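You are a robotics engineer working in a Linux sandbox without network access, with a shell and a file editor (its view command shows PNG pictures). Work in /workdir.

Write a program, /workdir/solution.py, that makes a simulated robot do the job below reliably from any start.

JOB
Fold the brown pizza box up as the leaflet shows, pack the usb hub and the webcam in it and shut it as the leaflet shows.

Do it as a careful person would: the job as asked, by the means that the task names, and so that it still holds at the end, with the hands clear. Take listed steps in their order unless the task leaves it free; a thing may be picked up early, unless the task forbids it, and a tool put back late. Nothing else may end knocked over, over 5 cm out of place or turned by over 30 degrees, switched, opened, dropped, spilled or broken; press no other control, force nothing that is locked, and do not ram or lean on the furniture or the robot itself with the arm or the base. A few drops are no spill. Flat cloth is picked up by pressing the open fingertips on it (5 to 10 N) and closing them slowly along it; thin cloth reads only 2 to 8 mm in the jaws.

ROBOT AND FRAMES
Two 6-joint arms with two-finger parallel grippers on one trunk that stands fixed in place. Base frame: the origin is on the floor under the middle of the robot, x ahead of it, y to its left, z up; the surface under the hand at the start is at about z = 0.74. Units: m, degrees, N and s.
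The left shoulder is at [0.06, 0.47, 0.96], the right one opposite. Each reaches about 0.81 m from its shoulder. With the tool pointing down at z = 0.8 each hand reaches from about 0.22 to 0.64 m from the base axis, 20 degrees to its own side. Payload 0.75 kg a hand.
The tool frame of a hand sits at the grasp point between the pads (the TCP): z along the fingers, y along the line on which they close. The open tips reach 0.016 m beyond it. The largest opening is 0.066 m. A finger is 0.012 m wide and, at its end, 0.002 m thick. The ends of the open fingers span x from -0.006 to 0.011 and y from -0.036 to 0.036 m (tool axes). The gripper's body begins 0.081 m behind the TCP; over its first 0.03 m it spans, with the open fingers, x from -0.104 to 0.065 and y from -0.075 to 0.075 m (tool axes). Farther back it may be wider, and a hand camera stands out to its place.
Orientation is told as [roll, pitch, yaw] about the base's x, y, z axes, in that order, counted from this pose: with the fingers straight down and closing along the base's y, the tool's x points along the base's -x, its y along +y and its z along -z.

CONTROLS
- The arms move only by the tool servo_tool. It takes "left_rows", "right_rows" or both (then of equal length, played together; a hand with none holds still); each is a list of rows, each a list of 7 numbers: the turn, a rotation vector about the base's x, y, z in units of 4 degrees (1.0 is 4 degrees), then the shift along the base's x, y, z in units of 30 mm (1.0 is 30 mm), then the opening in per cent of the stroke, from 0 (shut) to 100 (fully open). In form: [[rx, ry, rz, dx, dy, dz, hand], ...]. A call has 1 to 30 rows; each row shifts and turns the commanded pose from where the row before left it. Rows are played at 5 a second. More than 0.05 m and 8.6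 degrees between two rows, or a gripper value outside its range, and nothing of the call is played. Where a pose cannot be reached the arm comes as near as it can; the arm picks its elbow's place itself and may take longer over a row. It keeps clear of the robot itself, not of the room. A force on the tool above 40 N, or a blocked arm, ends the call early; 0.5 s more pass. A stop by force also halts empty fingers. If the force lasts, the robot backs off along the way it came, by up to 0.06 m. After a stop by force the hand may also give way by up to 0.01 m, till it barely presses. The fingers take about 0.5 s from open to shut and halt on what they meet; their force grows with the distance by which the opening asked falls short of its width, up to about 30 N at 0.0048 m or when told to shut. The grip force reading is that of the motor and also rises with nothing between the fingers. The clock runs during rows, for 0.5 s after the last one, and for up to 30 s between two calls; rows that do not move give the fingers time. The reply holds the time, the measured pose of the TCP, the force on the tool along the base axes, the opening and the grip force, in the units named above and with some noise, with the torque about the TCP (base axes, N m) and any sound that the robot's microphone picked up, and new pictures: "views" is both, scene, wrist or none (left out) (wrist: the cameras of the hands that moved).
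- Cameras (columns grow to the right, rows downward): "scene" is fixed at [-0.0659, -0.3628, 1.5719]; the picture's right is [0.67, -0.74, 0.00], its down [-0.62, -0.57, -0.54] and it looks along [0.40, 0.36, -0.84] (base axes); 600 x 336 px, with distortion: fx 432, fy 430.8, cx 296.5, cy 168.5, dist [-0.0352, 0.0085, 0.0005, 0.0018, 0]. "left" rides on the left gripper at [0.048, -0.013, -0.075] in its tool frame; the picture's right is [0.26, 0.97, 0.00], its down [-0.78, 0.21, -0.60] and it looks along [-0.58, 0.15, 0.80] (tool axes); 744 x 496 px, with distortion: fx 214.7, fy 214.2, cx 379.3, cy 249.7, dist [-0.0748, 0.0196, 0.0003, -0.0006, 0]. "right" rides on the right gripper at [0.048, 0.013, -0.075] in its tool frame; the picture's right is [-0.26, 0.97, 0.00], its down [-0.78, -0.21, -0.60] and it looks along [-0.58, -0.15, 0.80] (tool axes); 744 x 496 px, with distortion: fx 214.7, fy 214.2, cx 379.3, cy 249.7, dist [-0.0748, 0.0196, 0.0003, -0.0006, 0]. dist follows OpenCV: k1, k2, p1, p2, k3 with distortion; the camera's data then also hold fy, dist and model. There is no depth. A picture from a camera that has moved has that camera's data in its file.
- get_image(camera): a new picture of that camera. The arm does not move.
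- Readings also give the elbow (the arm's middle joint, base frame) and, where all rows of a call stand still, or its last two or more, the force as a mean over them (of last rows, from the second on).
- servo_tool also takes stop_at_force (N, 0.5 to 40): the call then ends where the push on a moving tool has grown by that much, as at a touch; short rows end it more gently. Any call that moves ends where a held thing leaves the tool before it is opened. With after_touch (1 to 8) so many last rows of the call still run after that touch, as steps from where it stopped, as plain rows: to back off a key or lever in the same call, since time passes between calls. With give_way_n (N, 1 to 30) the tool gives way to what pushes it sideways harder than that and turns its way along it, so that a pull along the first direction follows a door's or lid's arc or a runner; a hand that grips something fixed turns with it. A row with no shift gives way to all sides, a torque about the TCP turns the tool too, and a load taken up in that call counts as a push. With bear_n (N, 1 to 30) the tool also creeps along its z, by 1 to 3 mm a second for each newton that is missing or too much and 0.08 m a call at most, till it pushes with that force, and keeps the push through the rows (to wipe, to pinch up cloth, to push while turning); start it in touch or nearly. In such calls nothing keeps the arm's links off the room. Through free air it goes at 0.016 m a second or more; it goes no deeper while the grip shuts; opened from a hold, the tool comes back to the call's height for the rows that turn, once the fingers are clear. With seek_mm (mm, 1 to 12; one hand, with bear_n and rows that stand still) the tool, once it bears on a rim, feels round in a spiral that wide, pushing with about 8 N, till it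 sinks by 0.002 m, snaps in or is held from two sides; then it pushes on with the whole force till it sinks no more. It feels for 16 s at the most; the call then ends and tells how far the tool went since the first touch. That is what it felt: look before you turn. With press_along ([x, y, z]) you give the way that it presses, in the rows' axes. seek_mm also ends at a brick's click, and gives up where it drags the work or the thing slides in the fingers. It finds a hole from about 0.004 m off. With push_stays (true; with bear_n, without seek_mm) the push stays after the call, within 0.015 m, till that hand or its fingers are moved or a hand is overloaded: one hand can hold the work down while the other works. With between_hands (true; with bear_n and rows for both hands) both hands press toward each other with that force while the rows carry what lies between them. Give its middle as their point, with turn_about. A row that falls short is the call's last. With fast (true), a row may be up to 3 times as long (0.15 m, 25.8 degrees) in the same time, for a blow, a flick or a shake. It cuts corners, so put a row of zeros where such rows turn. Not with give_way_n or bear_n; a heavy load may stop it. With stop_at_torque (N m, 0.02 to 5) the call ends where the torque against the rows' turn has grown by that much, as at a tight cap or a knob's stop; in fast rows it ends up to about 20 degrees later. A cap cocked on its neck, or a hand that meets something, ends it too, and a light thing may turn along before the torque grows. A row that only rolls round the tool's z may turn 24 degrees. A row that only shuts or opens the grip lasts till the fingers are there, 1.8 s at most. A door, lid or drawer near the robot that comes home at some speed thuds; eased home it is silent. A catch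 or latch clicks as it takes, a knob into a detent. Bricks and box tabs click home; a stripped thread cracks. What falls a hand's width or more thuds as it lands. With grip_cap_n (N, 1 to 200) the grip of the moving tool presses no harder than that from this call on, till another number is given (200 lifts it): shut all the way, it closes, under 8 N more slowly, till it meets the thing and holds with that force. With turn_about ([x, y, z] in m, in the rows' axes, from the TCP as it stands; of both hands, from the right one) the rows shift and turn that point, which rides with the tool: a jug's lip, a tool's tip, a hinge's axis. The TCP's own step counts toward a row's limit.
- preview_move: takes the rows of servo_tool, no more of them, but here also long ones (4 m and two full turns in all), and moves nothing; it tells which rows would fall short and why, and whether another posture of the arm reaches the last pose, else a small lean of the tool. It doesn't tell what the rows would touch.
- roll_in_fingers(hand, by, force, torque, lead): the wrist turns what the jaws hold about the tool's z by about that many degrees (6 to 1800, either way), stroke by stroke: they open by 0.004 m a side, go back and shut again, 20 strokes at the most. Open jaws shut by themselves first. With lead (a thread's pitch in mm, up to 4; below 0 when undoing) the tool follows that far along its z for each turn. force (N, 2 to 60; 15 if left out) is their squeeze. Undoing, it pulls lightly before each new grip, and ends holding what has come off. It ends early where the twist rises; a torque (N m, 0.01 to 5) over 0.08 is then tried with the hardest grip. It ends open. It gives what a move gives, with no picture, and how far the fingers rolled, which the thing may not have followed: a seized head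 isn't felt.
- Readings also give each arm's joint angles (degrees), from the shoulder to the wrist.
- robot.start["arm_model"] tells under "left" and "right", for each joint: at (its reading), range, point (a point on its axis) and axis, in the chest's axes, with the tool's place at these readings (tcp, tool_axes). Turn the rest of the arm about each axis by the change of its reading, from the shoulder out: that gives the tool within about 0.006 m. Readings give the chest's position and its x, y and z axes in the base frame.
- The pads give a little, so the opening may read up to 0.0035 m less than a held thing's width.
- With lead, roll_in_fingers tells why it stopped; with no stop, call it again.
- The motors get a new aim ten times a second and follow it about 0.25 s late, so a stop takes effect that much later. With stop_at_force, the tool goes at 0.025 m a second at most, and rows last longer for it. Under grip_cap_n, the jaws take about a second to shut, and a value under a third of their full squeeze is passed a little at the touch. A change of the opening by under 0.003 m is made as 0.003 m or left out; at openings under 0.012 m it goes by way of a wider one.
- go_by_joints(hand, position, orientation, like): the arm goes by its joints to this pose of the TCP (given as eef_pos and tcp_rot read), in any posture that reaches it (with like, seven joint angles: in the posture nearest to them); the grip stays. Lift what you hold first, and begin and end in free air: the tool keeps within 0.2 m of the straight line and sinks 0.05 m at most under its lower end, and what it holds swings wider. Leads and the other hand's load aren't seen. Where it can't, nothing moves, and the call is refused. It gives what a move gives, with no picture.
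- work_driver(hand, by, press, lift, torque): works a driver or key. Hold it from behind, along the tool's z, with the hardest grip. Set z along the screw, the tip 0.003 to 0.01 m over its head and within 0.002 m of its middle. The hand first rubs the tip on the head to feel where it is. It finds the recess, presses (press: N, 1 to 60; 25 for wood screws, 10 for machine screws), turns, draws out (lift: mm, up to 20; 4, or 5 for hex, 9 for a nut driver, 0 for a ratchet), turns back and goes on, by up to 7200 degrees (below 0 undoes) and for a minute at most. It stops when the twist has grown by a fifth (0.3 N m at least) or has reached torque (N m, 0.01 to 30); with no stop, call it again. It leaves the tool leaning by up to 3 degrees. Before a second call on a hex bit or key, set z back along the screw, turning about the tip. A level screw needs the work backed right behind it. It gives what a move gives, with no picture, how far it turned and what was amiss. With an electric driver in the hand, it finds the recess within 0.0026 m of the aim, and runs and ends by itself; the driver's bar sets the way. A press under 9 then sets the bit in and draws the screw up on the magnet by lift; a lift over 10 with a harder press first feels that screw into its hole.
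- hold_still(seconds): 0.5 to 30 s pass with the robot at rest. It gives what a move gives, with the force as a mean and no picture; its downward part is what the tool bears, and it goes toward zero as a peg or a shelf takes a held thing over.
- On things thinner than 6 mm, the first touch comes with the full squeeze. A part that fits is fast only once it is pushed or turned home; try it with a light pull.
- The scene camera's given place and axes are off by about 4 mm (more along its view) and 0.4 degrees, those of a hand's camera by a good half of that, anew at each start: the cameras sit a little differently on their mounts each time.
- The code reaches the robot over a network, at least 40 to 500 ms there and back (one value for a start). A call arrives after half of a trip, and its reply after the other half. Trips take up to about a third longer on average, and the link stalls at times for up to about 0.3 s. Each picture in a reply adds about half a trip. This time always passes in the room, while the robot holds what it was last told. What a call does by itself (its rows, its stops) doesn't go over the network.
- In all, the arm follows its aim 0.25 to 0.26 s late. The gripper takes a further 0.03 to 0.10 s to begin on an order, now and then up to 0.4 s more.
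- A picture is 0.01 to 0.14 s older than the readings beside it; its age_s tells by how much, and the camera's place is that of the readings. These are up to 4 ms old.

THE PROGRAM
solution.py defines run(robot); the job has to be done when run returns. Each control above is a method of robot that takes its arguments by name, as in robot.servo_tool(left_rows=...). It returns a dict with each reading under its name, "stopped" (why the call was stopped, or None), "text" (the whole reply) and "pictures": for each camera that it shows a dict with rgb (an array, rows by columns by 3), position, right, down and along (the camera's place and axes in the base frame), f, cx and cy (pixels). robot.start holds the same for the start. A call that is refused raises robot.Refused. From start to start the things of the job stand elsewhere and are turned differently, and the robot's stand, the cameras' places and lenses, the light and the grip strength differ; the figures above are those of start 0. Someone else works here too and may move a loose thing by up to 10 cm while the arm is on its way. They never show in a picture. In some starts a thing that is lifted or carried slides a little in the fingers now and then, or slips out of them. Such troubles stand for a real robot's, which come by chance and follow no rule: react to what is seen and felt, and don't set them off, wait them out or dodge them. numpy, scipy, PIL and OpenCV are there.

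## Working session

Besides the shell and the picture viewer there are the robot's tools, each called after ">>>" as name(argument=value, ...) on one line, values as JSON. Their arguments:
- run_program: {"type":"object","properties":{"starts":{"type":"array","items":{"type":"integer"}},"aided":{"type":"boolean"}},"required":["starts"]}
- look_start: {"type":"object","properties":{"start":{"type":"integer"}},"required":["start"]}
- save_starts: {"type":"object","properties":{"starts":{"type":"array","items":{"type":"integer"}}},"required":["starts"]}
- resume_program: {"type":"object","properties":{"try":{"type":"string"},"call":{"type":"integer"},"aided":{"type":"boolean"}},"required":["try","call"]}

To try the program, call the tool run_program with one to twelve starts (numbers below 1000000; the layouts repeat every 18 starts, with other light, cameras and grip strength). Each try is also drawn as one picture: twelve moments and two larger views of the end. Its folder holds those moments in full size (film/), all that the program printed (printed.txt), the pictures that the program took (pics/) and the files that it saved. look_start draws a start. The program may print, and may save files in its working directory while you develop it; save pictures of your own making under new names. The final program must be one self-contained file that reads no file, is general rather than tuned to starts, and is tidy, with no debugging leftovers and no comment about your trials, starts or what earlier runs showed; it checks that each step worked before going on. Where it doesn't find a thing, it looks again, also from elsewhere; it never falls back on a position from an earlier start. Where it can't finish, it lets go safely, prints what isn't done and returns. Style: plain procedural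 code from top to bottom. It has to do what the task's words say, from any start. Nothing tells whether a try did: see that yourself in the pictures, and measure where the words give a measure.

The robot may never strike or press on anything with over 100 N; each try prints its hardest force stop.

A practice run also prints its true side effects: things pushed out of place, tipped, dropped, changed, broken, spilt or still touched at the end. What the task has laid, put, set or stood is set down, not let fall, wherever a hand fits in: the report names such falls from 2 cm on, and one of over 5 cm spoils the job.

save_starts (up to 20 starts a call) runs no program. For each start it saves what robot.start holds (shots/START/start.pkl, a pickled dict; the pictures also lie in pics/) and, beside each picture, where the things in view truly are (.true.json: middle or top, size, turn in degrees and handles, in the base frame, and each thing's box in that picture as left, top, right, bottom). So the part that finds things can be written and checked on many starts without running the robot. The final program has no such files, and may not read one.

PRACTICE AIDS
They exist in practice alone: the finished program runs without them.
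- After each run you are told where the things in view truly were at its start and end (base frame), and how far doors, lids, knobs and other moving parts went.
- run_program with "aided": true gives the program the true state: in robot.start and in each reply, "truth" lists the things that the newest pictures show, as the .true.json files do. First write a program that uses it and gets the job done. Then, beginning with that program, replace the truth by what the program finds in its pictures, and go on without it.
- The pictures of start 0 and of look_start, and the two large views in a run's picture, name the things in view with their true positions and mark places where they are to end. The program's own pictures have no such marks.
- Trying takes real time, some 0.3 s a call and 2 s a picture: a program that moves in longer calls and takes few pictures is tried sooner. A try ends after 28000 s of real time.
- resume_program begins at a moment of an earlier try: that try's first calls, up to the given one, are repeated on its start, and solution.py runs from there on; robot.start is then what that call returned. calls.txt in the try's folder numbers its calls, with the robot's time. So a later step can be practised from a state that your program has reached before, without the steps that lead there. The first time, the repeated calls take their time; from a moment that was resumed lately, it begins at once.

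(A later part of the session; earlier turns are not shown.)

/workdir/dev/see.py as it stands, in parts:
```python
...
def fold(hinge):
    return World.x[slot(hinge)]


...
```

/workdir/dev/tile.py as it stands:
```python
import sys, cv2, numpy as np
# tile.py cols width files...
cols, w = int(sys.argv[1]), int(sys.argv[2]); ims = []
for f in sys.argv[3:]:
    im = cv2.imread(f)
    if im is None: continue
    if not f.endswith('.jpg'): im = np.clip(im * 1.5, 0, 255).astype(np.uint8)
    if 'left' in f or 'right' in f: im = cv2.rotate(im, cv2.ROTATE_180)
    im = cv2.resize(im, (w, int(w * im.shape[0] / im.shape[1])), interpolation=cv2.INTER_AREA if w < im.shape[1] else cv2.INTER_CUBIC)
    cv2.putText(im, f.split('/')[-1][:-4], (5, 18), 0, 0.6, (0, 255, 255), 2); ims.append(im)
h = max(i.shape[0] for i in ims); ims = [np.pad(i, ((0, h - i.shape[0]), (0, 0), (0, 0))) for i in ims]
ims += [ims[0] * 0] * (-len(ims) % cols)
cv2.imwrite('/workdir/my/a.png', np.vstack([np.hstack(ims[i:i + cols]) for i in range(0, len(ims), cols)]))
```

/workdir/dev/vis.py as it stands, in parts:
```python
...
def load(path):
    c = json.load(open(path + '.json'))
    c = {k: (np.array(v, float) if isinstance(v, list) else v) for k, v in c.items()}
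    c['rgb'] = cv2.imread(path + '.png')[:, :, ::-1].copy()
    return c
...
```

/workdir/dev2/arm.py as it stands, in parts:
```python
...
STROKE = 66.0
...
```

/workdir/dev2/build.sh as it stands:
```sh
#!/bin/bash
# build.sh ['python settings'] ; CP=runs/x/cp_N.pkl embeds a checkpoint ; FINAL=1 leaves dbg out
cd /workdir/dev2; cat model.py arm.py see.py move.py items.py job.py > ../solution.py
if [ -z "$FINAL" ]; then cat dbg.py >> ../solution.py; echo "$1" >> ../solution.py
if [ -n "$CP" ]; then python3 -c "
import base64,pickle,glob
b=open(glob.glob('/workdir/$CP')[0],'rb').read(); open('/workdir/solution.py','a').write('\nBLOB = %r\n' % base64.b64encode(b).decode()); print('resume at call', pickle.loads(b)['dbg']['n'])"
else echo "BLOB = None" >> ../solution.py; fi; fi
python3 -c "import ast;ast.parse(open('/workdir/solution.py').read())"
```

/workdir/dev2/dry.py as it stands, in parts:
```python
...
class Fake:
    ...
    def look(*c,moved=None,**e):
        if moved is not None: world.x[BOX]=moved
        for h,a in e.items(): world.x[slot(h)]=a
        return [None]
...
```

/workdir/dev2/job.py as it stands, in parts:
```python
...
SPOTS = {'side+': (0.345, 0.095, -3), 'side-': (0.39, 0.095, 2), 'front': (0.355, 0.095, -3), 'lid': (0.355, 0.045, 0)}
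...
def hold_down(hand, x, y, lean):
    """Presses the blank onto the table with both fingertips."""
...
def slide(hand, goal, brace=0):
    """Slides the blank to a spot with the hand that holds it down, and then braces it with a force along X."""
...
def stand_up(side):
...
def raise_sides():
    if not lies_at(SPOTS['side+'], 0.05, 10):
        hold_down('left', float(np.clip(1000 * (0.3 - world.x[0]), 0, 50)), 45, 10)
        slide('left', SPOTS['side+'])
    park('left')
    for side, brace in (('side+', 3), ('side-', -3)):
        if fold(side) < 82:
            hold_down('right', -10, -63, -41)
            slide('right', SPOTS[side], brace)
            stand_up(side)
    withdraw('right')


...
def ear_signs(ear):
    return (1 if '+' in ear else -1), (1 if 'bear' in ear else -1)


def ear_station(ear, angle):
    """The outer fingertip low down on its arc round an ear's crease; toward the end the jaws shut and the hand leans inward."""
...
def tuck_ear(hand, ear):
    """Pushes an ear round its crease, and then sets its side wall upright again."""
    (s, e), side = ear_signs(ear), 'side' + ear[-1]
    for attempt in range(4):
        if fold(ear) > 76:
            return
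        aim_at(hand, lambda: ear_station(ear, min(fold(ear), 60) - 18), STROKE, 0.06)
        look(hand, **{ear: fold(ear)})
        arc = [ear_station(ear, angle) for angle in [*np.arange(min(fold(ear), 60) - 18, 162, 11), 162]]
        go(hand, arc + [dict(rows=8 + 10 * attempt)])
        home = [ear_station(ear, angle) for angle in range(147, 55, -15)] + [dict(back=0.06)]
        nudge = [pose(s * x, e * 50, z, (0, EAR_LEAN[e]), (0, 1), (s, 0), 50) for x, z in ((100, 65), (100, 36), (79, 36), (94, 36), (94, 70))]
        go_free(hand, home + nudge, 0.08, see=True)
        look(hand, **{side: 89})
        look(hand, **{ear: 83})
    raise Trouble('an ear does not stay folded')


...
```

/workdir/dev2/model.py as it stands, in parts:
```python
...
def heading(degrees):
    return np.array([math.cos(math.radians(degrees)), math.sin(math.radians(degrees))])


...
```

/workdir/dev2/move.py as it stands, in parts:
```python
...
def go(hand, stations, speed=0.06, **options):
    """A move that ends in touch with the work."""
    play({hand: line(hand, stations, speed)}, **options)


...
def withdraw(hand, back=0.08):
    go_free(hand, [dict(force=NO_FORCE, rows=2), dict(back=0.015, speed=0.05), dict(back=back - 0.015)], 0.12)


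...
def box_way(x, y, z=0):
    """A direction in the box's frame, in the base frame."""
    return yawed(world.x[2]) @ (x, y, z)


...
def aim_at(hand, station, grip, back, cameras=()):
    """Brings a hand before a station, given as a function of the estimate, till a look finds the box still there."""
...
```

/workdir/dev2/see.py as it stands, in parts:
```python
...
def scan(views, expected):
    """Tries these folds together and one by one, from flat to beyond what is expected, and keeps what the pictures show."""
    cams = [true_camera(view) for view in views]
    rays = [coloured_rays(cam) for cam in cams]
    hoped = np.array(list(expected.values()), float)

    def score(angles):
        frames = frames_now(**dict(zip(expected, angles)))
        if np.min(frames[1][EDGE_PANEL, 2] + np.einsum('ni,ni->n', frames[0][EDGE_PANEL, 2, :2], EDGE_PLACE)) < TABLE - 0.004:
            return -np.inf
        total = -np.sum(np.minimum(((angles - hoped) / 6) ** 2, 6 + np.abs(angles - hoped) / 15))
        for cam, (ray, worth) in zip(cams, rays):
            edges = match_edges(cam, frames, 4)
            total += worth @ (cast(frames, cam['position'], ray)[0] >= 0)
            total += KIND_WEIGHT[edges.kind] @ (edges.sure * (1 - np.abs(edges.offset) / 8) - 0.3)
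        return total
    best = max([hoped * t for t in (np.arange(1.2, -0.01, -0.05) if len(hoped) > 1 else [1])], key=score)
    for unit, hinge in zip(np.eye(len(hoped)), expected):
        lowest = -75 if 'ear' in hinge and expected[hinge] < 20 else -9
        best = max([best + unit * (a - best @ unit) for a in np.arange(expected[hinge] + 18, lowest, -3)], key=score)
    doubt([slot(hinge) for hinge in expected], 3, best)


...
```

>>> run_program(starts=[12], aided=true)

```text
start 12: the program ran to its end; ended at 195 s after 64 calls; force stops 1, the hardest at 40 N; side effects: kit is still touched; kit left front ear is still touched; picture: runs/065_start12/film.png
truly, at the start (base frame, m): brown pizza box middle [0.358, 0.087, 0.741], turned -5.0 degrees; usb hub middle [0.35, -0.286, 0.748], turned -26.0 degrees; brown pizza box inside top [0.358, 0.088, 0.743], turned -5.0 degrees; webcam middle [0.286, -0.18, 0.749], turned -42.0 degrees; brown pizza box front wall middle [0.349, -0.02, 0.741], turned to -0.0 degrees (shut 90.0, open 0.0); brown pizza box left side middle [0.251, 0.096, 0.741], turned to -0.0 degrees (shut 90.0, open 0.0); brown pizza box wall top middle [0.346, -0.049, 0.741], turned to -0.0 degrees (shut 90.0, open 0.0); brown pizza box right side middle [0.465, 0.077, 0.741], turned to -0.0 degrees (shut 90.0, open 0.0); brown pizza box left front ear middle [0.242, -0.011, 0.741], turned to -0.0 degrees (shut 90.0, open 0.0); brown pizza box inner wall middle [0.344, -0.077, 0.741], turned to -0.0 degrees (shut 90.0, open 0.0); brown pizza box back wall middle [0.368, 0.194, 0.741], turned to -0.0 degrees (shut 90.0, open 0.0); brown pizza box right front ear middle [0.455, -0.03, 0.741], turned to -0.0 degrees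 (shut 90.0, open 0.0); brown pizza box left back ear middle [0.261, 0.202, 0.741], turned to 0.0 degrees (shut 90.0, open 0.0); brown pizza box right back ear middle [0.474, 0.184, 0.741], turned to 0.0 degrees (shut 90.0, open 0.0); hard disk middle [0.405, -0.398, 0.789], turned -90.0 degrees; leaflet middle [0.625, 0.015, 0.873], turned -89.0 degrees
truly, at the end (base frame, m): brown pizza box middle [0.354, 0.102, 0.741], turned -1.0 degrees; usb hub middle [0.35, -0.286, 0.748], turned -26.0 degrees; brown pizza box inside top [0.354, 0.104, 0.743], turned -1.0 degrees; webcam middle [0.286, -0.18, 0.749], turned -42.0 degrees; brown pizza box left front ear middle [0.243, 0.012, 0.764], turned to -63.5 degrees (shut 90.0, open 0.0); brown pizza box back wall middle [0.356, 0.209, 0.742], turned to 0.1 degrees (shut 90.0, open 0.0); brown pizza box left back ear middle [0.268, 0.21, 0.766], turned to -8.1 degrees (shut 90.0, open 0.0); brown pizza box left side middle [0.271, 0.103, 0.767], turned to 84.6 degrees (shut 90.0, open 0.0); brown pizza box front wall middle [0.353, -0.005, 0.742], turned to 0.2 degrees (shut 90.0, open 0.0); brown pizza box wall top middle [0.353, -0.034, 0.742], turned to -0.0 degrees (shut 90.0, open 0.0); brown pizza box right back ear middle [0.445, 0.207, 0.766], turned to -11.3 degrees (shut 90.0, open 0.0); brown pizza box right side middle [0.438, 0.101, 0.767], turned to 84.9 degrees (shut 90.0, open 0.0); brown pizza box inner wall middle [0.352, -0.063, 0.742], turned to -0.0 degrees (shut 90.0, open 0.0); brown pizza box lid middle [0.357, 0.311, 0.742], turned to -0.1 degrees (shut 90.0, open 0.0); brown pizza box right front ear middle [0.408, 0.021, 0.77], turned to 85.4 degrees (shut 90.0, open 0.0); brown pizza box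 left lid wing middle [0.261, 0.316, 0.742], turned to 0.1 degrees (shut 90.0, open 0.0)
truly, parts that move: brown pizza box front wall turns from 90 (shut) to 0 (open) degrees: -0 at the start, -0 to 1.8 on the way, 0.2 at the end; brown pizza box left side turns from 90 (shut) to 0 (open) degrees: -0 at the start, -0 to 143.9 on the way, 84.6 at the end; brown pizza box wall top turns from 90 (shut) to 0 (open) degrees: -0 at the start, -0 to -0 on the way, -0 at the end; brown pizza box right side turns from 90 (shut) to 0 (open) degrees: -0 at the start, -0 to 145.4 on the way, 84.9 at the end; brown pizza box left front ear turns from 90 (shut) to 0 (open) degrees: -0 at the start, -80.7 to 1.5 on the way, -63.5 at the end; brown pizza box inner wall turns from 90 (shut) to 0 (open) degrees: -0 at the start, -0 to -0 on the way, -0 at the end; brown pizza box back wall turns from 90 (shut) to 0 (open) degrees: -0 at the start, -1.4 to 0.2 on the way, 0.1 at the end; brown pizza box right front ear turns from 90 (shut) to 0 (open) degrees: -0 at the start, -25.8 to 156.4 on the way, 85.4 at the end
0 survey #0-4 
1 make_room #4-6 
   #21 L12 /stand_up/start_fold side+ 8/6
   #22 L13 s/stand_up/lift_side side+ 57/56
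   #30 L14 and_up/overbend_side side+ 87/87
   #30 L15 and_up/overbend_side fear+ -10/-11 bear+ -11/-11
   #41 L20 /stand_up/start_fold side- 10/8
   #42 L21 s/stand_up/lift_side side- 64/61
 ! #52 L22 sides/stand_up/overbend_side fear- -0 TRUE -46~
   #52 L22 and_up/overbend_side side- 85/86
 ! #52 L23 sides/stand_up/overbend_side fear- -10 TRUE -46
   #52 L23 and_up/overbend_side fear- -46/-46 bear- -8/-8
2 raise_sid #6-53 side+ 87/86 side- 85/86 pries 2
   #59 L28 _front_ears/tuck_ear fear+ -11/-11
 ! #62 L29 tuck_front_ears/tuck_ear side+ 105 TRUE 85; fear+ -11 TRUE 85~
   #62 L29 _front_ears/tuck_ear side+ 85/85
   #62 L30 _front_ears/tuck_ear fear+ 84/85
   #63 L32 _front_ears/tuck_ear fear- -45/-46
!! #64 stop tuck_front_ears/tuck_ear: stopped in row 7 (right hand): the force on the tool passed its limit at 40 N (the readings are from after the stop); the commanded pose is now the measured one
!! #64 TROUBLE a move was cut short: stopped in row 7 (right hand): the force on the tool passed its limit at 40 N (the readings are from after the stop); the commanded pose is now the measured one @ persist/tuck_front_ears/tuck_ear/go/play
cpu 17 of 28
```

```bash
cd /workdir; ls runs/065_start12 runs/065_start12/pics | head -70 | tr '\n' ' '; grep -n "def ear_station" -A14 dev/old/*_064.py | head -80
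```

```text
runs/065_start12: calls.txt cp_0.pkl cp_1.pkl cp_2.pkl cp_3.pkl film film.png log.pkl pics printed.txt solution.py  runs/065_start12/pics: 000_left.json 000_left.png 000_right.json 000_right.png 000_scene.json 000_scene.png 003_left.json 003_left.png 004_right.json 004_right.png 005_scene.json 005_scene.png 006_right.json 006_right.png 007_right.json 007_right.png 010_right.json 010_right.png 011_right.json 011_right.png 013_right.json 013_right.png 014_right.json 014_right.png 015_right.json 015_right.png 017_right.json 017_right.png 019_left.json 019_left.png 027_left.json 027_left.png 029_left.json 029_left.png 041_left.json 041_left.png 042_right.json 042_right.png 044_right.json 044_right.png 045_right.json 045_right.png 048_left.json 048_left.png 055_left.json 055_left.png 057_left.json 057_left.png 070_left.json 070_left.png 074_left.json 074_left.png 076_left.json 076_left.png 077_left.json 077_left.png dev/old/steps_064.py:174:def ear_station(ear, angle, radius=44, **more):
dev/old/steps_064.py-175-    """The outer fingertip low down on its arc round an ear's crease; toward the end the jaws shut and the hand leans inward."""
dev/old/steps_064.py-176-    s, e = (1 if '+' in ear else -1), (1 if ear[0] == 'b' else -1)
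dev/old/steps_064.py-177-    a, b = math.radians(87), math.radians(angle)
dev/old/steps_064.py-178-    up, inward, onward = np.array([s * math.cos(a), 0, math.sin(a)]), np.array([-s * math.sin(a), 0, math.cos(a)]), np.array([0, e, 0])
dev/old/steps_064.py-179-    behind = math.sin(b) * onward - math.cos(b) * inward
dev/old/steps_064.py-180-    tip = (s * 81.5, e * 78.1, 1.5) + 14 * up + radius * (math.cos(b) * onward + math.sin(b) * inward) + (2 + 5 * math.sin(b)) * behind
dev/old/steps_064.py-181-    gap, lean = float(np.interp(angle, (0, 80, 102, 130), (66, 28, 28, 0))), float(np.interp(angle, (110, 160), (0, 24)))
dev/old/steps_064.py-182-    return pose(*tip, (-s * lean, EAR_LEAN[e]), (0, 1), (s, 0), gap, grip=gap / 0.66, **more)
dev/old/steps_064.py-183-
dev/old/steps_064.py-184-
dev/old/steps_064.py-185-def tuck_ear(hand, ear, most=162):
dev/old/steps_064.py-186-    """Pushes an ear round its crease and far beyond square, for it springs back; then sets its side wall upright again."""
dev/old/steps_064.py-187-    s, e = (1 if '+' in ear else -1), (1 if ear[0] == 'b' else -1)
dev/old/steps_064.py-188-    start = fold(ear) - 18
```

```bash
cd /workdir; grep -n "hold_down\|def overbend_side" -A1 dev/old/*_064.py | cut -c1-220 | head -50; python3 - <<'E'
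import pickle,numpy as np
L=pickle.load(open('/workdir/runs/065_start12/log.pkl','rb'))['log']
for e in L:
    if e['kind']=='move' and e['call']>=40: print(e['call'],e['where'][-24:],e['reply']['clock'],e['reply']['left_contact_force'],e['reply']['right_contact_force'],[np.round(v['force'],0).tolist() for v in e['hands'].values()])
E
ls runs/065_start12/film
```

```text
dev/old/steps_064.py:31:def hold_down(hand, x, y, lean, mount=None, back=0.07):
dev/old/steps_064.py-32-    """Presses the blank onto the table with both fingertips."""
--
dev/old/steps_064.py:61:    hold_down('left', 0, 45, 10)
dev/old/steps_064.py-62-    slide('left', goal)
--
dev/old/t9_064.py:10:        hold_down('left', -15, 55, 42)
dev/old/t9_064.py-11-        slide('left', (0.355, 0.095, -3))
--
dev/old/t9_064.py:36:    hold_down('right', -10, -63, -41)
dev/old/t9_064.py-37-    slide('right', (0.345, 0.095, -3), (3, 0))
--
dev/old/t9_064.py:85:    hold_down('right', -22, 173, -26, -1, back=0.1)
dev/old/t9_064.py-86-    slide('right', (0.34, -0.09, -1), (3, 0))
--
dev/old/t9_064.py:92:    hold_down('right', 22, 173, -26, -1, back=0.03)
dev/old/t9_064.py-93-    slide('right', (0.372, -0.09, 0), (-3, 0))
--
dev/old/t9_064.py:99:    hold_down('right', 0, 160, -26, -1, back=0.03)
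dev/old/t9_064.py-100-    slide('right', (0.372, -0.09, 0), (0, 3))
40 /stand_up/start_fold/pry 110.7 [-10.4, 9.2, 24.4] [7.3, 2.1, 20.4] [[0.0, 0.0, -12.0]]
41 /stand_up/start_fold/pry 114.1 [0.2, 0.0, -5.0] [6.4, 0.4, 21.1] [[0.0, 0.0, 0.0]]
42 sides/stand_up/lift_side 120.6 [-11.2, 9.0, 3.9] [5.7, 0.9, 21.2] [[3.0, 0.0, -1.0]]
43 s/stand_up/overbend_side 124.9 [-12.5, 4.5, 13.1] [3.8, -0.6, 21.5] [[5.0, 0.0, -6.0]]
44 s/stand_up/overbend_side 126.3 [-10.4, 3.3, 16.8] [4.8, 0.5, 20.1] [[5.0, 0.0, -9.0]]
45 s/stand_up/overbend_side 127.7 [-10.7, 3.4, 18.2] [4.4, 0.4, 21.7] [[5.0, 0.0, -11.0]]
46 s/stand_up/overbend_side 129.1 [-7.3, 0.6, 20.3] [5.7, -0.1, 20.1] [[5.0, 0.0, -12.0]]
47 s/stand_up/overbend_side 130.4 [-6.5, -1.3, 21.0] [4.9, -1.1, 21.6] [[5.0, 0.0, -14.0]]
48 s/stand_up/overbend_side 131.8 [-11.9, 3.8, 22.4] [4.9, -0.3, 22.2] [[5.0, 0.0, -15.0]]
49 s/stand_up/overbend_side 133.2 [-4.8, -1.1, 23.5] [5.4, -0.7, 20.9] [[5.0, 0.0, -17.0]]
50 s/stand_up/overbend_side 134.2 [-6.7, -0.4, 19.5] [4.0, -0.2, 21.0] [[5.0, 0.0, -13.0]]
51 nd_up/overbend_side/wait 144.8 [-8.3, 0.2, 17.5] [4.5, -1.2, 20.6] []
52 s/stand_up/overbend_side 148.2 [-1.3, -0.6, -4.9] [3.0, -3.4, 23.8] [[0.0, 0.0, 0.0]]
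53 raise_sides/withdraw 153.8 [0.6, -1.7, -3.6] [6.8, 6.5, -5.8] [[0.0, 0.0, 0.0]]
54 nt_ears/hold_down/aim_at 158.4 [1.3, -1.5, 2.9] [4.0, 3.8, -4.4] [[0.0, 0.0, 0.0]]
55 nt_ears/hold_down/aim_at 162.5 [2.0, -1.0, 2.9] [4.8, 4.2, -3.7] [[0.0, 0.0, 0.0]]
56 uck_front_ears/hold_down 165.3 [-5.5, 4.9, 23.5] [3.6, 3.7, -4.5] [[0.0, 0.0, -12.0]]
57 tuck_front_ears/slide 168.2 [9.0, -2.5, 6.8] [2.7, 2.2, -3.0] [[-4.0, 0.0, -11.0]]
58 tuck_front_ears/slide 169.6 [7.5, -7.9, 8.7] [2.5, 2.0, -3.9] [[0.0, 0.0, -17.0]]
59 ont_ears/tuck_ear/aim_at 171.2 [7.2, -6.2, 10.5] [-7.9, -6.5, 1.1] [[0.0, 0.0, 0.0]]
60 tuck_front_ears/tuck_ear 177.4 [5.3, -4.3, 11.4] [-6.2, -8.7, 2.7] [[0.0, 0.0, 0.0]]
61 tuck_front_ears/tuck_ear 181.4 [4.8, -3.8, 12.3] [-4.0, -7.9, 1.4] [[0.0, 0.0, 0.0]]
62 tuck_front_ears/tuck_ear 187.8 [3.0, -4.1, 12.3] [-1.5, -0.2, -5.4] [[0.0, 0.0, 0.0]]
63 ont_ears/tuck_ear/aim_at 192.1 [3.2, -3.3, 13.0] [4.9, 6.5, -2.7] [[0.0, 0.0, 0.0]]
64 tuck_front_ears/tuck_ear 195.1 [1.5, -0.5, 2.2] [2.0, 5.2, 0.5] [[0.0, 0.0, 0.0]]
00_0s.png
01_8s.png
02_29s.png
03_49s.png
04_62s.png
05_74s.png
06_100s.png
07_114s.png
08_128s.png
09_154s.png
10_181s.png
11_195s.png
```

```bash
cd /workdir; python3 dev/tile.py 2 640 runs/065_start12/film/08_128s.png runs/065_start12/film/11_195s.png runs/065_start12/pics/055_left.png runs/065_start12/pics/077_left.png; ls runs/065_start12/pics | tail -12 | tr '\n' ' '; sed -n 31,45p dev/old/steps_064.py; sed -n 30,50p dev/old/t9_064.py
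```

```text
074_left.json 074_left.png 076_left.json 076_left.png 077_left.json 077_left.png 079_right.json 079_right.png 084_right.json 084_right.png 085_right.json 085_right.png def hold_down(hand, x, y, lean, mount=None, back=0.07):
    """Presses the blank onto the table with both fingertips."""
    def spot():
        return pose(x, y, 4.5, (0, lean), (0, mount or -SIDE[hand]))
    approach(hand, spot(), 90, back, views='wrist')
    peek(hand)
    go(hand, [dict(spot(), back=0.012, speed=0.1), spot(), dict(force=(0, 0, -12), rows=3)], 0.04)
    Robot.press[hand] = press_for(hand, 13)


def slide(hand, goal, brace=(0, 0)):
    """Slides the blank to this x, y and yaw with a hand that holds it down, and then braces it with a force along the table."""
    press = np.array([0, 0, -Robot.press[hand]])
    for _ in range(3):
        (tip, R), start = aimed_tip(hand), World.x[BOX].copy()
def spy(hand, hinge):
    if hasattr(Dbg, 'dry'): return
    Robot.link.get_image(camera=hand)
    print('   spy w %.1f gf %.0f Fz %.0f' % (opening(hand), Robot.reply[hand + '_gripper_force'], Robot.reply[hand + '_contact_force'][2]), Dbg.truth.get(hinge))

def far2():
    hold_down('right', -10, -63, -41)
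    slide('right', (0.345, 0.095, -3), (3, 0))
    stand_up('side+', 149)

def near2():
    slide('right', (0.39, 0.095, 2), (-3, 0))
    stand_up('side-', 149)

def seat():
    B = box_axes()
    go('right', [dict(force=B @ (0, -10, 0), rows=3), dict(rows=2)], grip_cap_n=6, views='wrist'); peek('right')
    go('right', [dict(force=B @ (0, -10, -10), rows=3), dict(rows=2)], views='wrist'); peek('right')
    free_wall()

def over():
```

View /workdir/my/a.png

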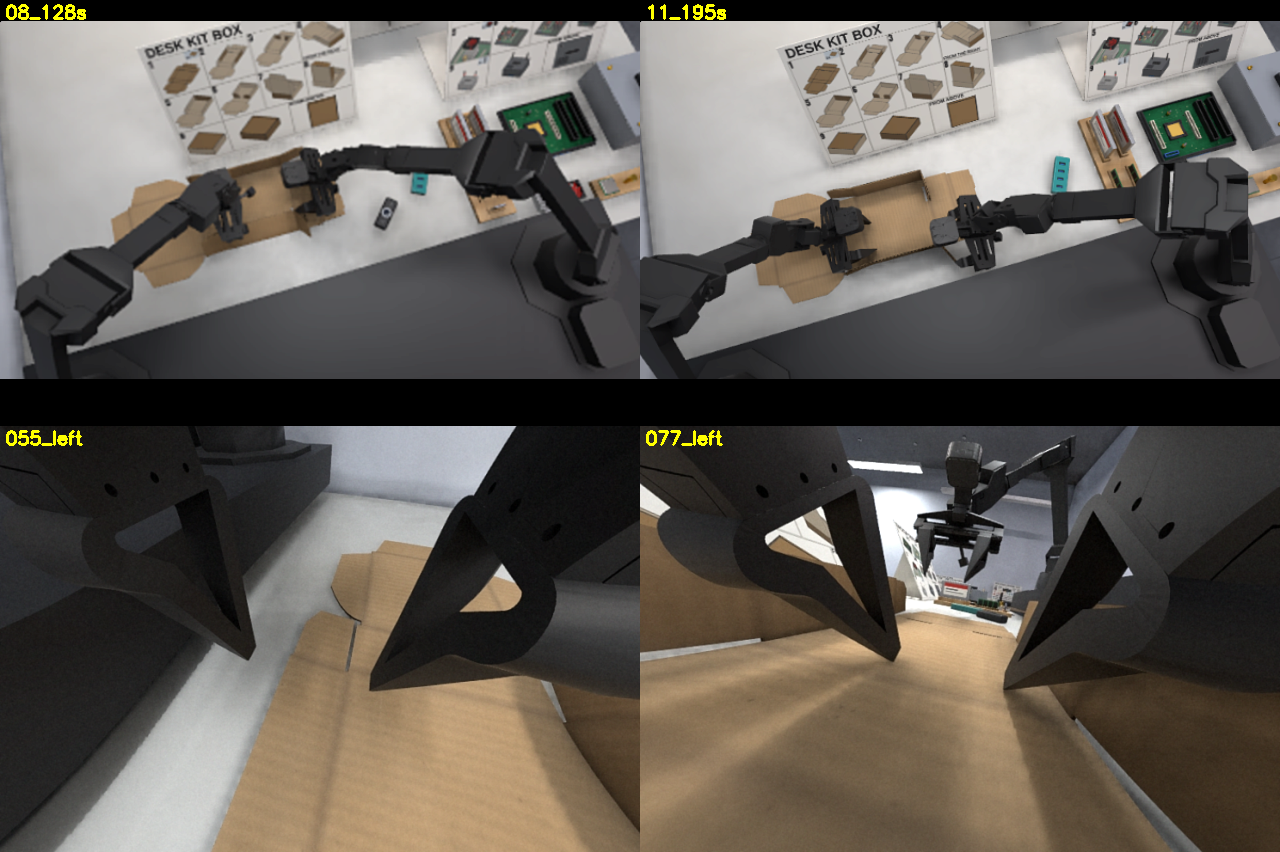

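```bash
cd /workdir/dev2; python3 - <<'E'
s=open('job.py').read()
s=s.replace('''    for side, brace in (('side+', 3), ('side-', -3)):
        if fold(side) < 82:
            hold_down('right', -10, -63, -41)
            slide('right', SPOTS[side], brace)
            stand_up(side)
    withdraw('right')
''','''    for side, way in (('side+', 1), ('side-', -1)):
        if fold(side) < 82:
            hold_down('right', -18 * way, -63, -41)
            slide('right', SPOTS[side], 3 * way)
            stand_up(side)
            withdraw('right', 0.06)
''')
s=s.replace('''    (s, e), side = ear_signs(ear), 'side' + ear[-1]
    for attempt in range(4):
        if fold(ear) > 76:
            return
        aim_at(hand, lambda: ear_station(ear, min(fold(ear), 60) - 18), STROKE, 0.06)
        look(hand, **{ear: fold(ear)})
        arc = [ear_station(ear, angle) for angle in [*np.arange(min(fold(ear), 60) - 18, 162, 11), 162]]
        go(hand, arc + [dict(rows=8 + 10 * attempt)])
''','''    (s, e), side = ear_signs(ear), 'side' + ear[-1]

    def start():
        angle = min(fold(ear), 60)
        outward = max(0, 9 - 60 * heading(angle)[1] + 44 * heading(angle - 18)[1]) if angle < 0 else 0
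        return dict(ear_station(ear, angle - 18), shift=box_way(s * outward / 1000, 0))
    for attempt in range(4):
        if fold(ear) > 76:
            return
        aim_at(hand, start, STROKE, 0.06)
        look(hand, **{ear: fold(ear)})
        arc = [ear_station(ear, angle) for angle in [*np.arange(min(fold(ear), 60) - 7, 162, 11), 162]]
        go(hand, [start()] + arc + [dict(rows=8 + 10 * attempt)])
''')
s=s.replace('''        look(hand, **{side: 89})
        look(hand, **{ear: 83})
''','''        look(hand, **{side: 87, ear: 83})
''')
open('job.py','w').write(s)
s=open('see.py').read()
s=s.replace('''    for unit, hinge in zip(np.eye(len(hoped)), expected):
''','''    for unit, hinge in list(zip(np.eye(len(hoped)), expected)) * min(len(hoped), 2):
''')
open('see.py','w').write(s)
E
python3 dry.py 12; ./build.sh 'VERBOSE=0; STOP_AT_TROUBLE=True'
```

```text
12 calls 176 pics 63 time 523 u->(382 42 90) w->(328 42 90)
   miss -0 pack/bring
   rq4 20 tuck_front_ears/tuck_ear
   hands 10 tuck_front_ears/tuck_ear
   platf 15 raise_sides/stand_up/lift_side
   leaf 13 raise_sides/stand_up/lift_side
   zmin -2 raise_sides/stand_up/start_fold/pry
   lq4 23 tuck_back_ears/tuck_ear
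   lq1 -20 pack/park/hover/approach
```

>>> run_program(starts=[0,3,9], aided=true)

```text
start 0: the program ran to its end; ended at 696 s after 185 calls; force stops 0; side effects: none; picture: runs/066_start0/film.png
truly, at the start (base frame, m): brown pizza box middle [0.353, 0.105, 0.741], turned -13.0 degrees; usb hub middle [0.315, -0.263, 0.748], turned 147.0 degrees; brown pizza box inside top [0.353, 0.106, 0.743], turned -13.0 degrees; webcam middle [0.358, -0.188, 0.749], turned -3.0 degrees; hard disk middle [0.405, -0.348, 0.789], turned -90.0 degrees; hard disk middle [0.405, -0.392, 0.789], turned -90.0 degrees; memory module middle [0.288, -0.348, 0.769], turned -90.0 degrees; slotted holder middle [0.337, -0.37, 0.754], turned -90.0 degrees; memory module middle [0.288, -0.392, 0.769], turned -90.0 degrees; brown pizza box front wall middle [0.329, 0.0, 0.741], turned to -0.0 degrees (shut 90.0, open 0.0); brown pizza box wall top middle [0.323, -0.028, 0.741], turned to -0.0 degrees (shut 90.0, open 0.0); brown pizza box right side middle [0.457, 0.081, 0.741], turned to -0.0 degrees (shut 90.0, open 0.0); wireless card middle [0.225, -0.37, 0.77], turned -90.0 degrees; brown pizza box right front ear middle [0.433, -0.024, 0.741], turned to -0.0 degrees (shut 90.0, open 0.0); brown pizza box inner wall middle [0.316, -0.056, 0.741], turned to -0.0 degrees (shut 90.0, open 0.0); brown pizza box left side middle [0.248, 0.128, 0.741], turned to -0.0 degrees (shut 90.0, open 0.0)
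truly, at the end (base frame, m): brown pizza box inside top [0.353, 0.052, 0.743], turned 1.0 degrees; hard disk middle [0.405, -0.348, 0.789], turned -90.0 degrees; memory module middle [0.288, -0.348, 0.769], turned -90.0 degrees; hard disk middle [0.405, -0.392, 0.789], turned -90.0 degrees; memory module middle [0.288, -0.392, 0.769], turned -90.0 degrees; wireless card middle [0.225, -0.37, 0.77], turned -90.0 degrees; slotted holder middle [0.337, -0.37, 0.754], turned -90.0 degrees; brown pizza box wall top middle [0.355, -0.028, 0.793], turned to 81.8 degrees (shut 90.0, open 0.0); brown pizza box front wall middle [0.355, -0.032, 0.767], turned to 89.5 degrees (shut 90.0, open 0.0); brown pizza box inner wall middle [0.355, -0.024, 0.768], turned to 97.3 degrees (shut 90.0, open 0.0); brown pizza box lid flap middle [0.354, -0.02, 0.773], turned to 87.6 degrees (shut 90.0, open 0.0); brown pizza box lid middle [0.353, 0.057, 0.793], turned to 92.0 degrees (shut 90.0, open 0.0); brown pizza box left lid wing middle [0.277, 0.052, 0.773], turned to 93.0 degrees (shut 90.0, open 0.0); brown pizza box left side middle [0.271, 0.049, 0.767], turned to 89.7 degrees (shut 90.0, open 0.0); brown pizza box right side middle [0.435, 0.052, 0.767], turned to 89.7 degrees (shut 90.0, open 0.0); leaflet middle [0.598, -0.02, 0.873], turned -96.0 degrees
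truly, parts that move: brown pizza box front wall turns from 90 (shut) to 0 (open) degrees: -0 at the start, -0.2 to 90.5 on the way, 89.5 at the end; brown pizza box wall top turns from 90 (shut) to 0 (open) degrees: -0 at the start, -0 to 97.4 on the way, 81.8 at the end; brown pizza box right side turns from 90 (shut) to 0 (open) degrees: -0 at the start, -0 to 146.6 on the way, 89.7 at the end; brown pizza box right front ear turns from 90 (shut) to 0 (open) degrees: -0 at the start, -27.9 to 159 on the way, 89.6 at the end; brown pizza box inner wall turns from 90 (shut) to 0 (open) degrees: -0 at the start, -0 to 102.2 on the way, 97.3 at the end; brown pizza box left side turns from 90 (shut) to 0 (open) degrees: -0 at the start, -0 to 144.3 on the way, 89.7 at the end; brown pizza box left front ear turns from 90 (shut) to 0 (open) degrees: -0 at the start, -22.8 to 157 on the way, 89.6 at the end; brown pizza box back wall turns from 90 (shut) to 0 (open) degrees: -0 at the start, -1.1 to 90.6 on the way, 87.5 at the end
0 survey #0-4 
1 make_room #4-6 
 ! #30 L14 sides/stand_up/overbend_side fear+ -0 TRUE -13~; bear+ 0 TRUE -13~
2 raise_sid #6-52 side+ 89/87 side- 86/86 pries 2
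 ! #56 L29 tuck_front_ears/slide side+ 88 TRUE 74~
3 tuck_fron #52-65 fear+ 85/87 fear- 86/86
4 fold_fron #65-85 front 87/90 inner 98/99 pries 1
5 tuck_back #85-101 bear+ 86/86 bear- 89/89
6 raise_lid #101-114 back 37/35 lid -0/1 pries 1
7 pack #114-133 
 ? #136 L62 fold_wings_and_flap/stand_lid/tip_lid/aim_at l share 0.18/52
 ? #137 L64 fold_wings_and_flap/stand_lid/tip_lid/aim_at ls share 0.77/205 searched
 ! #150 L68 ld_wings_and_flap/pinch_over flap 11 TRUE -2~
 ! #159 L73 ld_wings_and_flap/pinch_over wing- 84 TRUE 93
 ! #167 L77 ld_wings_and_flap/pinch_over flap 59 TRUE 65
8 fold_wing #133-167 back 22/24 lid 34/32 wing+ 94/92 wing- 92/93 flap 59/65
9 shut_lid #167-184 back 85/88 lid 90/92 flap 90/88
The box is folded, packed and shut.
cpu 112 of 135

start 3: the program ran to its end; ended at 63 s after 30 calls; force stops 0; side effects: none; picture: runs/066_start3/film.png
truly, at the start (base frame, m): brown pizza box middle [0.389, 0.125, 0.741], turned -10.0 degrees; usb hub middle [0.444, -0.16, 0.748], turned 149.0 degrees; brown pizza box inside top [0.39, 0.126, 0.743], turned -10.0 degrees; webcam middle [0.245, -0.113, 0.749], turned 78.0 degrees; brown pizza box back wall middle [0.409, 0.23, 0.741], turned to -0.0 degrees (shut 90.0, open 0.0); brown pizza box left back ear middle [0.303, 0.249, 0.741], turned to 0.0 degrees (shut 90.0, open 0.0); brown pizza box left side middle [0.284, 0.144, 0.741], turned to -0.0 degrees (shut 90.0, open 0.0); brown pizza box inner wall middle [0.36, -0.037, 0.741], turned to -0.0 degrees (shut 90.0, open 0.0); brown pizza box left lid wing middle [0.332, 0.351, 0.741], turned to 0.0 degrees (shut 90.0, open 0.0); brown pizza box lid middle [0.427, 0.331, 0.741], turned to 0.0 degrees (shut 90.0, open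 0.0); brown pizza box wall top middle [0.365, -0.009, 0.741], turned to -0.0 degrees (shut 90.0, open 0.0); brown pizza box left front ear middle [0.265, 0.038, 0.741], turned to -0.0 degrees (shut 90.0, open 0.0); brown pizza box right back ear middle [0.514, 0.211, 0.741], turned to 0.0 degrees (shut 90.0, open 0.0); brown pizza box front wall middle [0.37, 0.019, 0.741], turned to -0.0 degrees (shut 90.0, open 0.0); brown pizza box right side middle [0.495, 0.105, 0.741], turned to -0.0 degrees (shut 90.0, open 0.0); brown pizza box right lid wing middle [0.523, 0.316, 0.741], turned to 0.0 degrees (shut 90.0, open 0.0)
truly, at the end (base frame, m): brown pizza box middle [0.389, 0.125, 0.741], turned -10.0 degrees; usb hub middle [0.444, -0.16, 0.748], turned 149.0 degrees; brown pizza box inside top [0.39, 0.126, 0.743], turned -10.0 degrees; webcam middle [0.245, -0.113, 0.749], turned 78.0 degrees; brown pizza box back wall middle [0.409, 0.23, 0.741], turned to -0.0 degrees (shut 90.0, open 0.0); brown pizza box right back ear middle [0.514, 0.211, 0.741], turned to 0.0 degrees (shut 90.0, open 0.0); brown pizza box lid middle [0.427, 0.331, 0.741], turned to 0.0 degrees (shut 90.0, open 0.0); brown pizza box left back ear middle [0.303, 0.249, 0.741], turned to 0.0 degrees (shut 90.0, open 0.0); brown pizza box right lid wing middle [0.523, 0.316, 0.741], turned to 0.0 degrees (shut 90.0, open 0.0); brown pizza box right side middle [0.495, 0.105, 0.741], turned to -0.0 degrees (shut 90.0, open 0.0); brown pizza box inner wall middle [0.36, -0.037, 0.741], turned to -0.0 degrees (shut 90.0, open 0.0); brown pizza box left lid wing middle [0.332, 0.351, 0.741], turned to 0.0 degrees (shut 90.0, open 0.0); brown pizza box left side middle [0.284, 0.144, 0.741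], turned to -0.0 degrees (shut 90.0, open 0.0); brown pizza box wall top middle [0.365, -0.009, 0.741], turned to -0.0 degrees (shut 90.0, open 0.0); hard disk middle [0.455, -0.298, 0.789], turned -90.0 degrees; brown pizza box right front ear middle [0.475, 0.0, 0.741], turned to -0.0 degrees (shut 90.0, open 0.0)
truly, parts that move: brown pizza box back wall turns from 90 (shut) to 0 (open) degrees: -0 at the start, -0 to -0 on the way, -0 at the end; brown pizza box left back ear turns from 90 (shut) to 0 (open) degrees: 0 at the start, 0 to 0 on the way, 0 at the end; brown pizza box left side turns from 90 (shut) to 0 (open) degrees: -0 at the start, -0 to -0 on the way, -0 at the end; brown pizza box inner wall turns from 90 (shut) to 0 (open) degrees: -0 at the start, -0 to -0 on the way, -0 at the end; brown pizza box left lid wing turns from 90 (shut) to 0 (open) degrees: 0 at the start, 0 to 0 on the way, 0 at the end; brown pizza box lid turns from 90 (shut) to 0 (open) degrees: 0 at the start, 0 to 0 on the way, 0 at the end; brown pizza box wall top turns from 90 (shut) to 0 (open) degrees: -0 at the start, -0 to -0 on the way, -0 at the end; brown pizza box left front ear turns from 90 (shut) to 0 (open) degrees: -0 at the start, -0 to -0 on the way, -0 at the end
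0 survey #0-4 
!! #30 TROUBLE the webcam does not stay in its place @ persist/make_room/bring/pick
cpu 1 of 14

start 9: the program ran to its end; ended at 31 s after 14 calls; force stops 0; side effects: kit is still touched; picture: runs/066_start9/film.png
truly, at the start (base frame, m): brown pizza box middle [0.425, 0.123, 0.741], turned 15.0 degrees; usb hub middle [0.604, -0.237, 0.748], turned -11.0 degrees; brown pizza box inside top [0.425, 0.125, 0.743], turned 15.0 degrees; webcam middle [0.383, -0.26, 0.749], turned 84.0 degrees; memory module middle [0.438, -0.348, 0.769], turned -90.0 degrees; wireless card middle [0.375, -0.37, 0.77], turned -90.0 degrees; brown pizza box left side middle [0.322, 0.095, 0.741], turned to -0.0 degrees (shut 90.0, open 0.0); memory module middle [0.438, -0.392, 0.769], turned -90.0 degrees; brown pizza box left back ear middle [0.294, 0.198, 0.741], turned to 0.0 degrees (shut 90.0, open 0.0); hard disk middle [0.555, -0.348, 0.789], turned -90.0 degrees; brown pizza box left front ear middle [0.35, -0.009, 0.741], turned to -0.0 degrees (shut 90.0, open 0.0); slotted holder middle [0.487, -0.37, 0.754], turned -90.0 degrees; hard disk middle [0.555, -0.392, 0.789], turned -90.0 degrees; brown pizza box inner wall middle [0.468, -0.036, 0.741], turned to -0.0 degrees (shut 90.0, open 0.0); brown pizza box back wall middle [0.397, 0.227, 0.741], turned to -0.0 degrees (shut 90.0, open 0.0); brown pizza box wall top middle [0.461, -0.008, 0.741], turned to -0.0 degrees (shut 90.0, open 0.0)
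truly, at the end (base frame, m): brown pizza box middle [0.352, 0.098, 0.741], turned 8.0 degrees; usb hub middle [0.604, -0.237, 0.748], turned -11.0 degrees; brown pizza box inside top [0.352, 0.1, 0.743], turned 8.0 degrees; webcam middle [0.383, -0.26, 0.749], turned 84.0 degrees; brown pizza box back wall middle [0.338, 0.204, 0.742], turned to 0.1 degrees (shut 90.0, open 0.0); brown pizza box left back ear middle [0.232, 0.189, 0.742], turned to 0.3 degrees (shut 90.0, open 0.0); brown pizza box left side middle [0.246, 0.083, 0.742], turned to 0.4 degrees (shut 90.0, open 0.0); brown pizza box right back ear middle [0.444, 0.219, 0.742], turned to 0.3 degrees (shut 90.0, open 0.0); brown pizza box right side middle [0.458, 0.113, 0.742], turned to 0.5 degrees (shut 90.0, open 0.0); brown pizza box lid middle [0.323, 0.305, 0.742], turned to -0.1 degrees (shut 90.0, open 0.0); brown pizza box front wall middle [0.367, -0.008, 0.742], turned to 0.1 degrees (shut 90.0, open 0.0); brown pizza box left lid wing middle [0.227, 0.295, 0.742], turned to 0.0 degrees (shut 90.0, open 0.0); brown pizza box left front ear middle [0.261, -0.023, 0.742], turned to 0.3 degrees (shut 90.0, open 0.0); brown pizza box wall top middle [0.371, -0.037, 0.742], turned to -0.0 degrees (shut 90.0, open 0.0); brown pizza box right lid wing middle [0.419, 0.322, 0.742], turned to 0.0 degrees (shut 90.0, open 0.0); brown pizza box right front ear middle [0.473, 0.006, 0.742], turned to 0.0 degrees (shut 90.0, open 0.0)
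truly, parts that move: brown pizza box left side turns from 90 (shut) to 0 (open) degrees: -0 at the start, -0 to 0.4 on the way, 0.4 at the end; brown pizza box left back ear turns from 90 (shut) to 0 (open) degrees: 0 at the start, 0 to 0.3 on the way, 0.3 at the end; brown pizza box left front ear turns from 90 (shut) to 0 (open) degrees: -0 at the start, -0 to 0.3 on the way, 0.3 at the end; brown pizza box inner wall turns from 90 (shut) to 0 (open) degrees: -0 at the start, -0 to -0 on the way, -0 at the end; brown pizza box back wall turns from 90 (shut) to 0 (open) degrees: -0 at the start, -0 to 0.1 on the way, 0.1 at the end; brown pizza box wall top turns from 90 (shut) to 0 (open) degrees: -0 at the start, -0 to -0 on the way, -0 at the end; brown pizza box front wall turns from 90 (shut) to 0 (open) degrees: -0 at the start, -0 to 0.1 on the way, 0.1 at the end; brown pizza box right front ear turns from 90 (shut) to 0 (open) degrees: -0 at the start, -0 to -0 on the way, 0 at the end
0 survey #0-4 
1 make_room #4-6 
 ? #9 L7 raise_sides/slide l share 0.25/70
 ? #10 L9 raise_sides/slide sl share 0.86/235 searched
 ? #11 L10 raise_sides/slide l share 0.27/81
 ? #12 L12 raise_sides/slide sl share 0.85/224 searched
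 ! #13 L13 raise_sides/slide box (355 93 4) TRUE (353 98 741 8 0)
 ! #14 L14 raise_sides/slide box (353 94 4) TRUE (352 98 741 8 0)
!! #14 TROUBLE the blank does not slide to its place @ persist/raise_sides/slide
cpu 4 of 10
```

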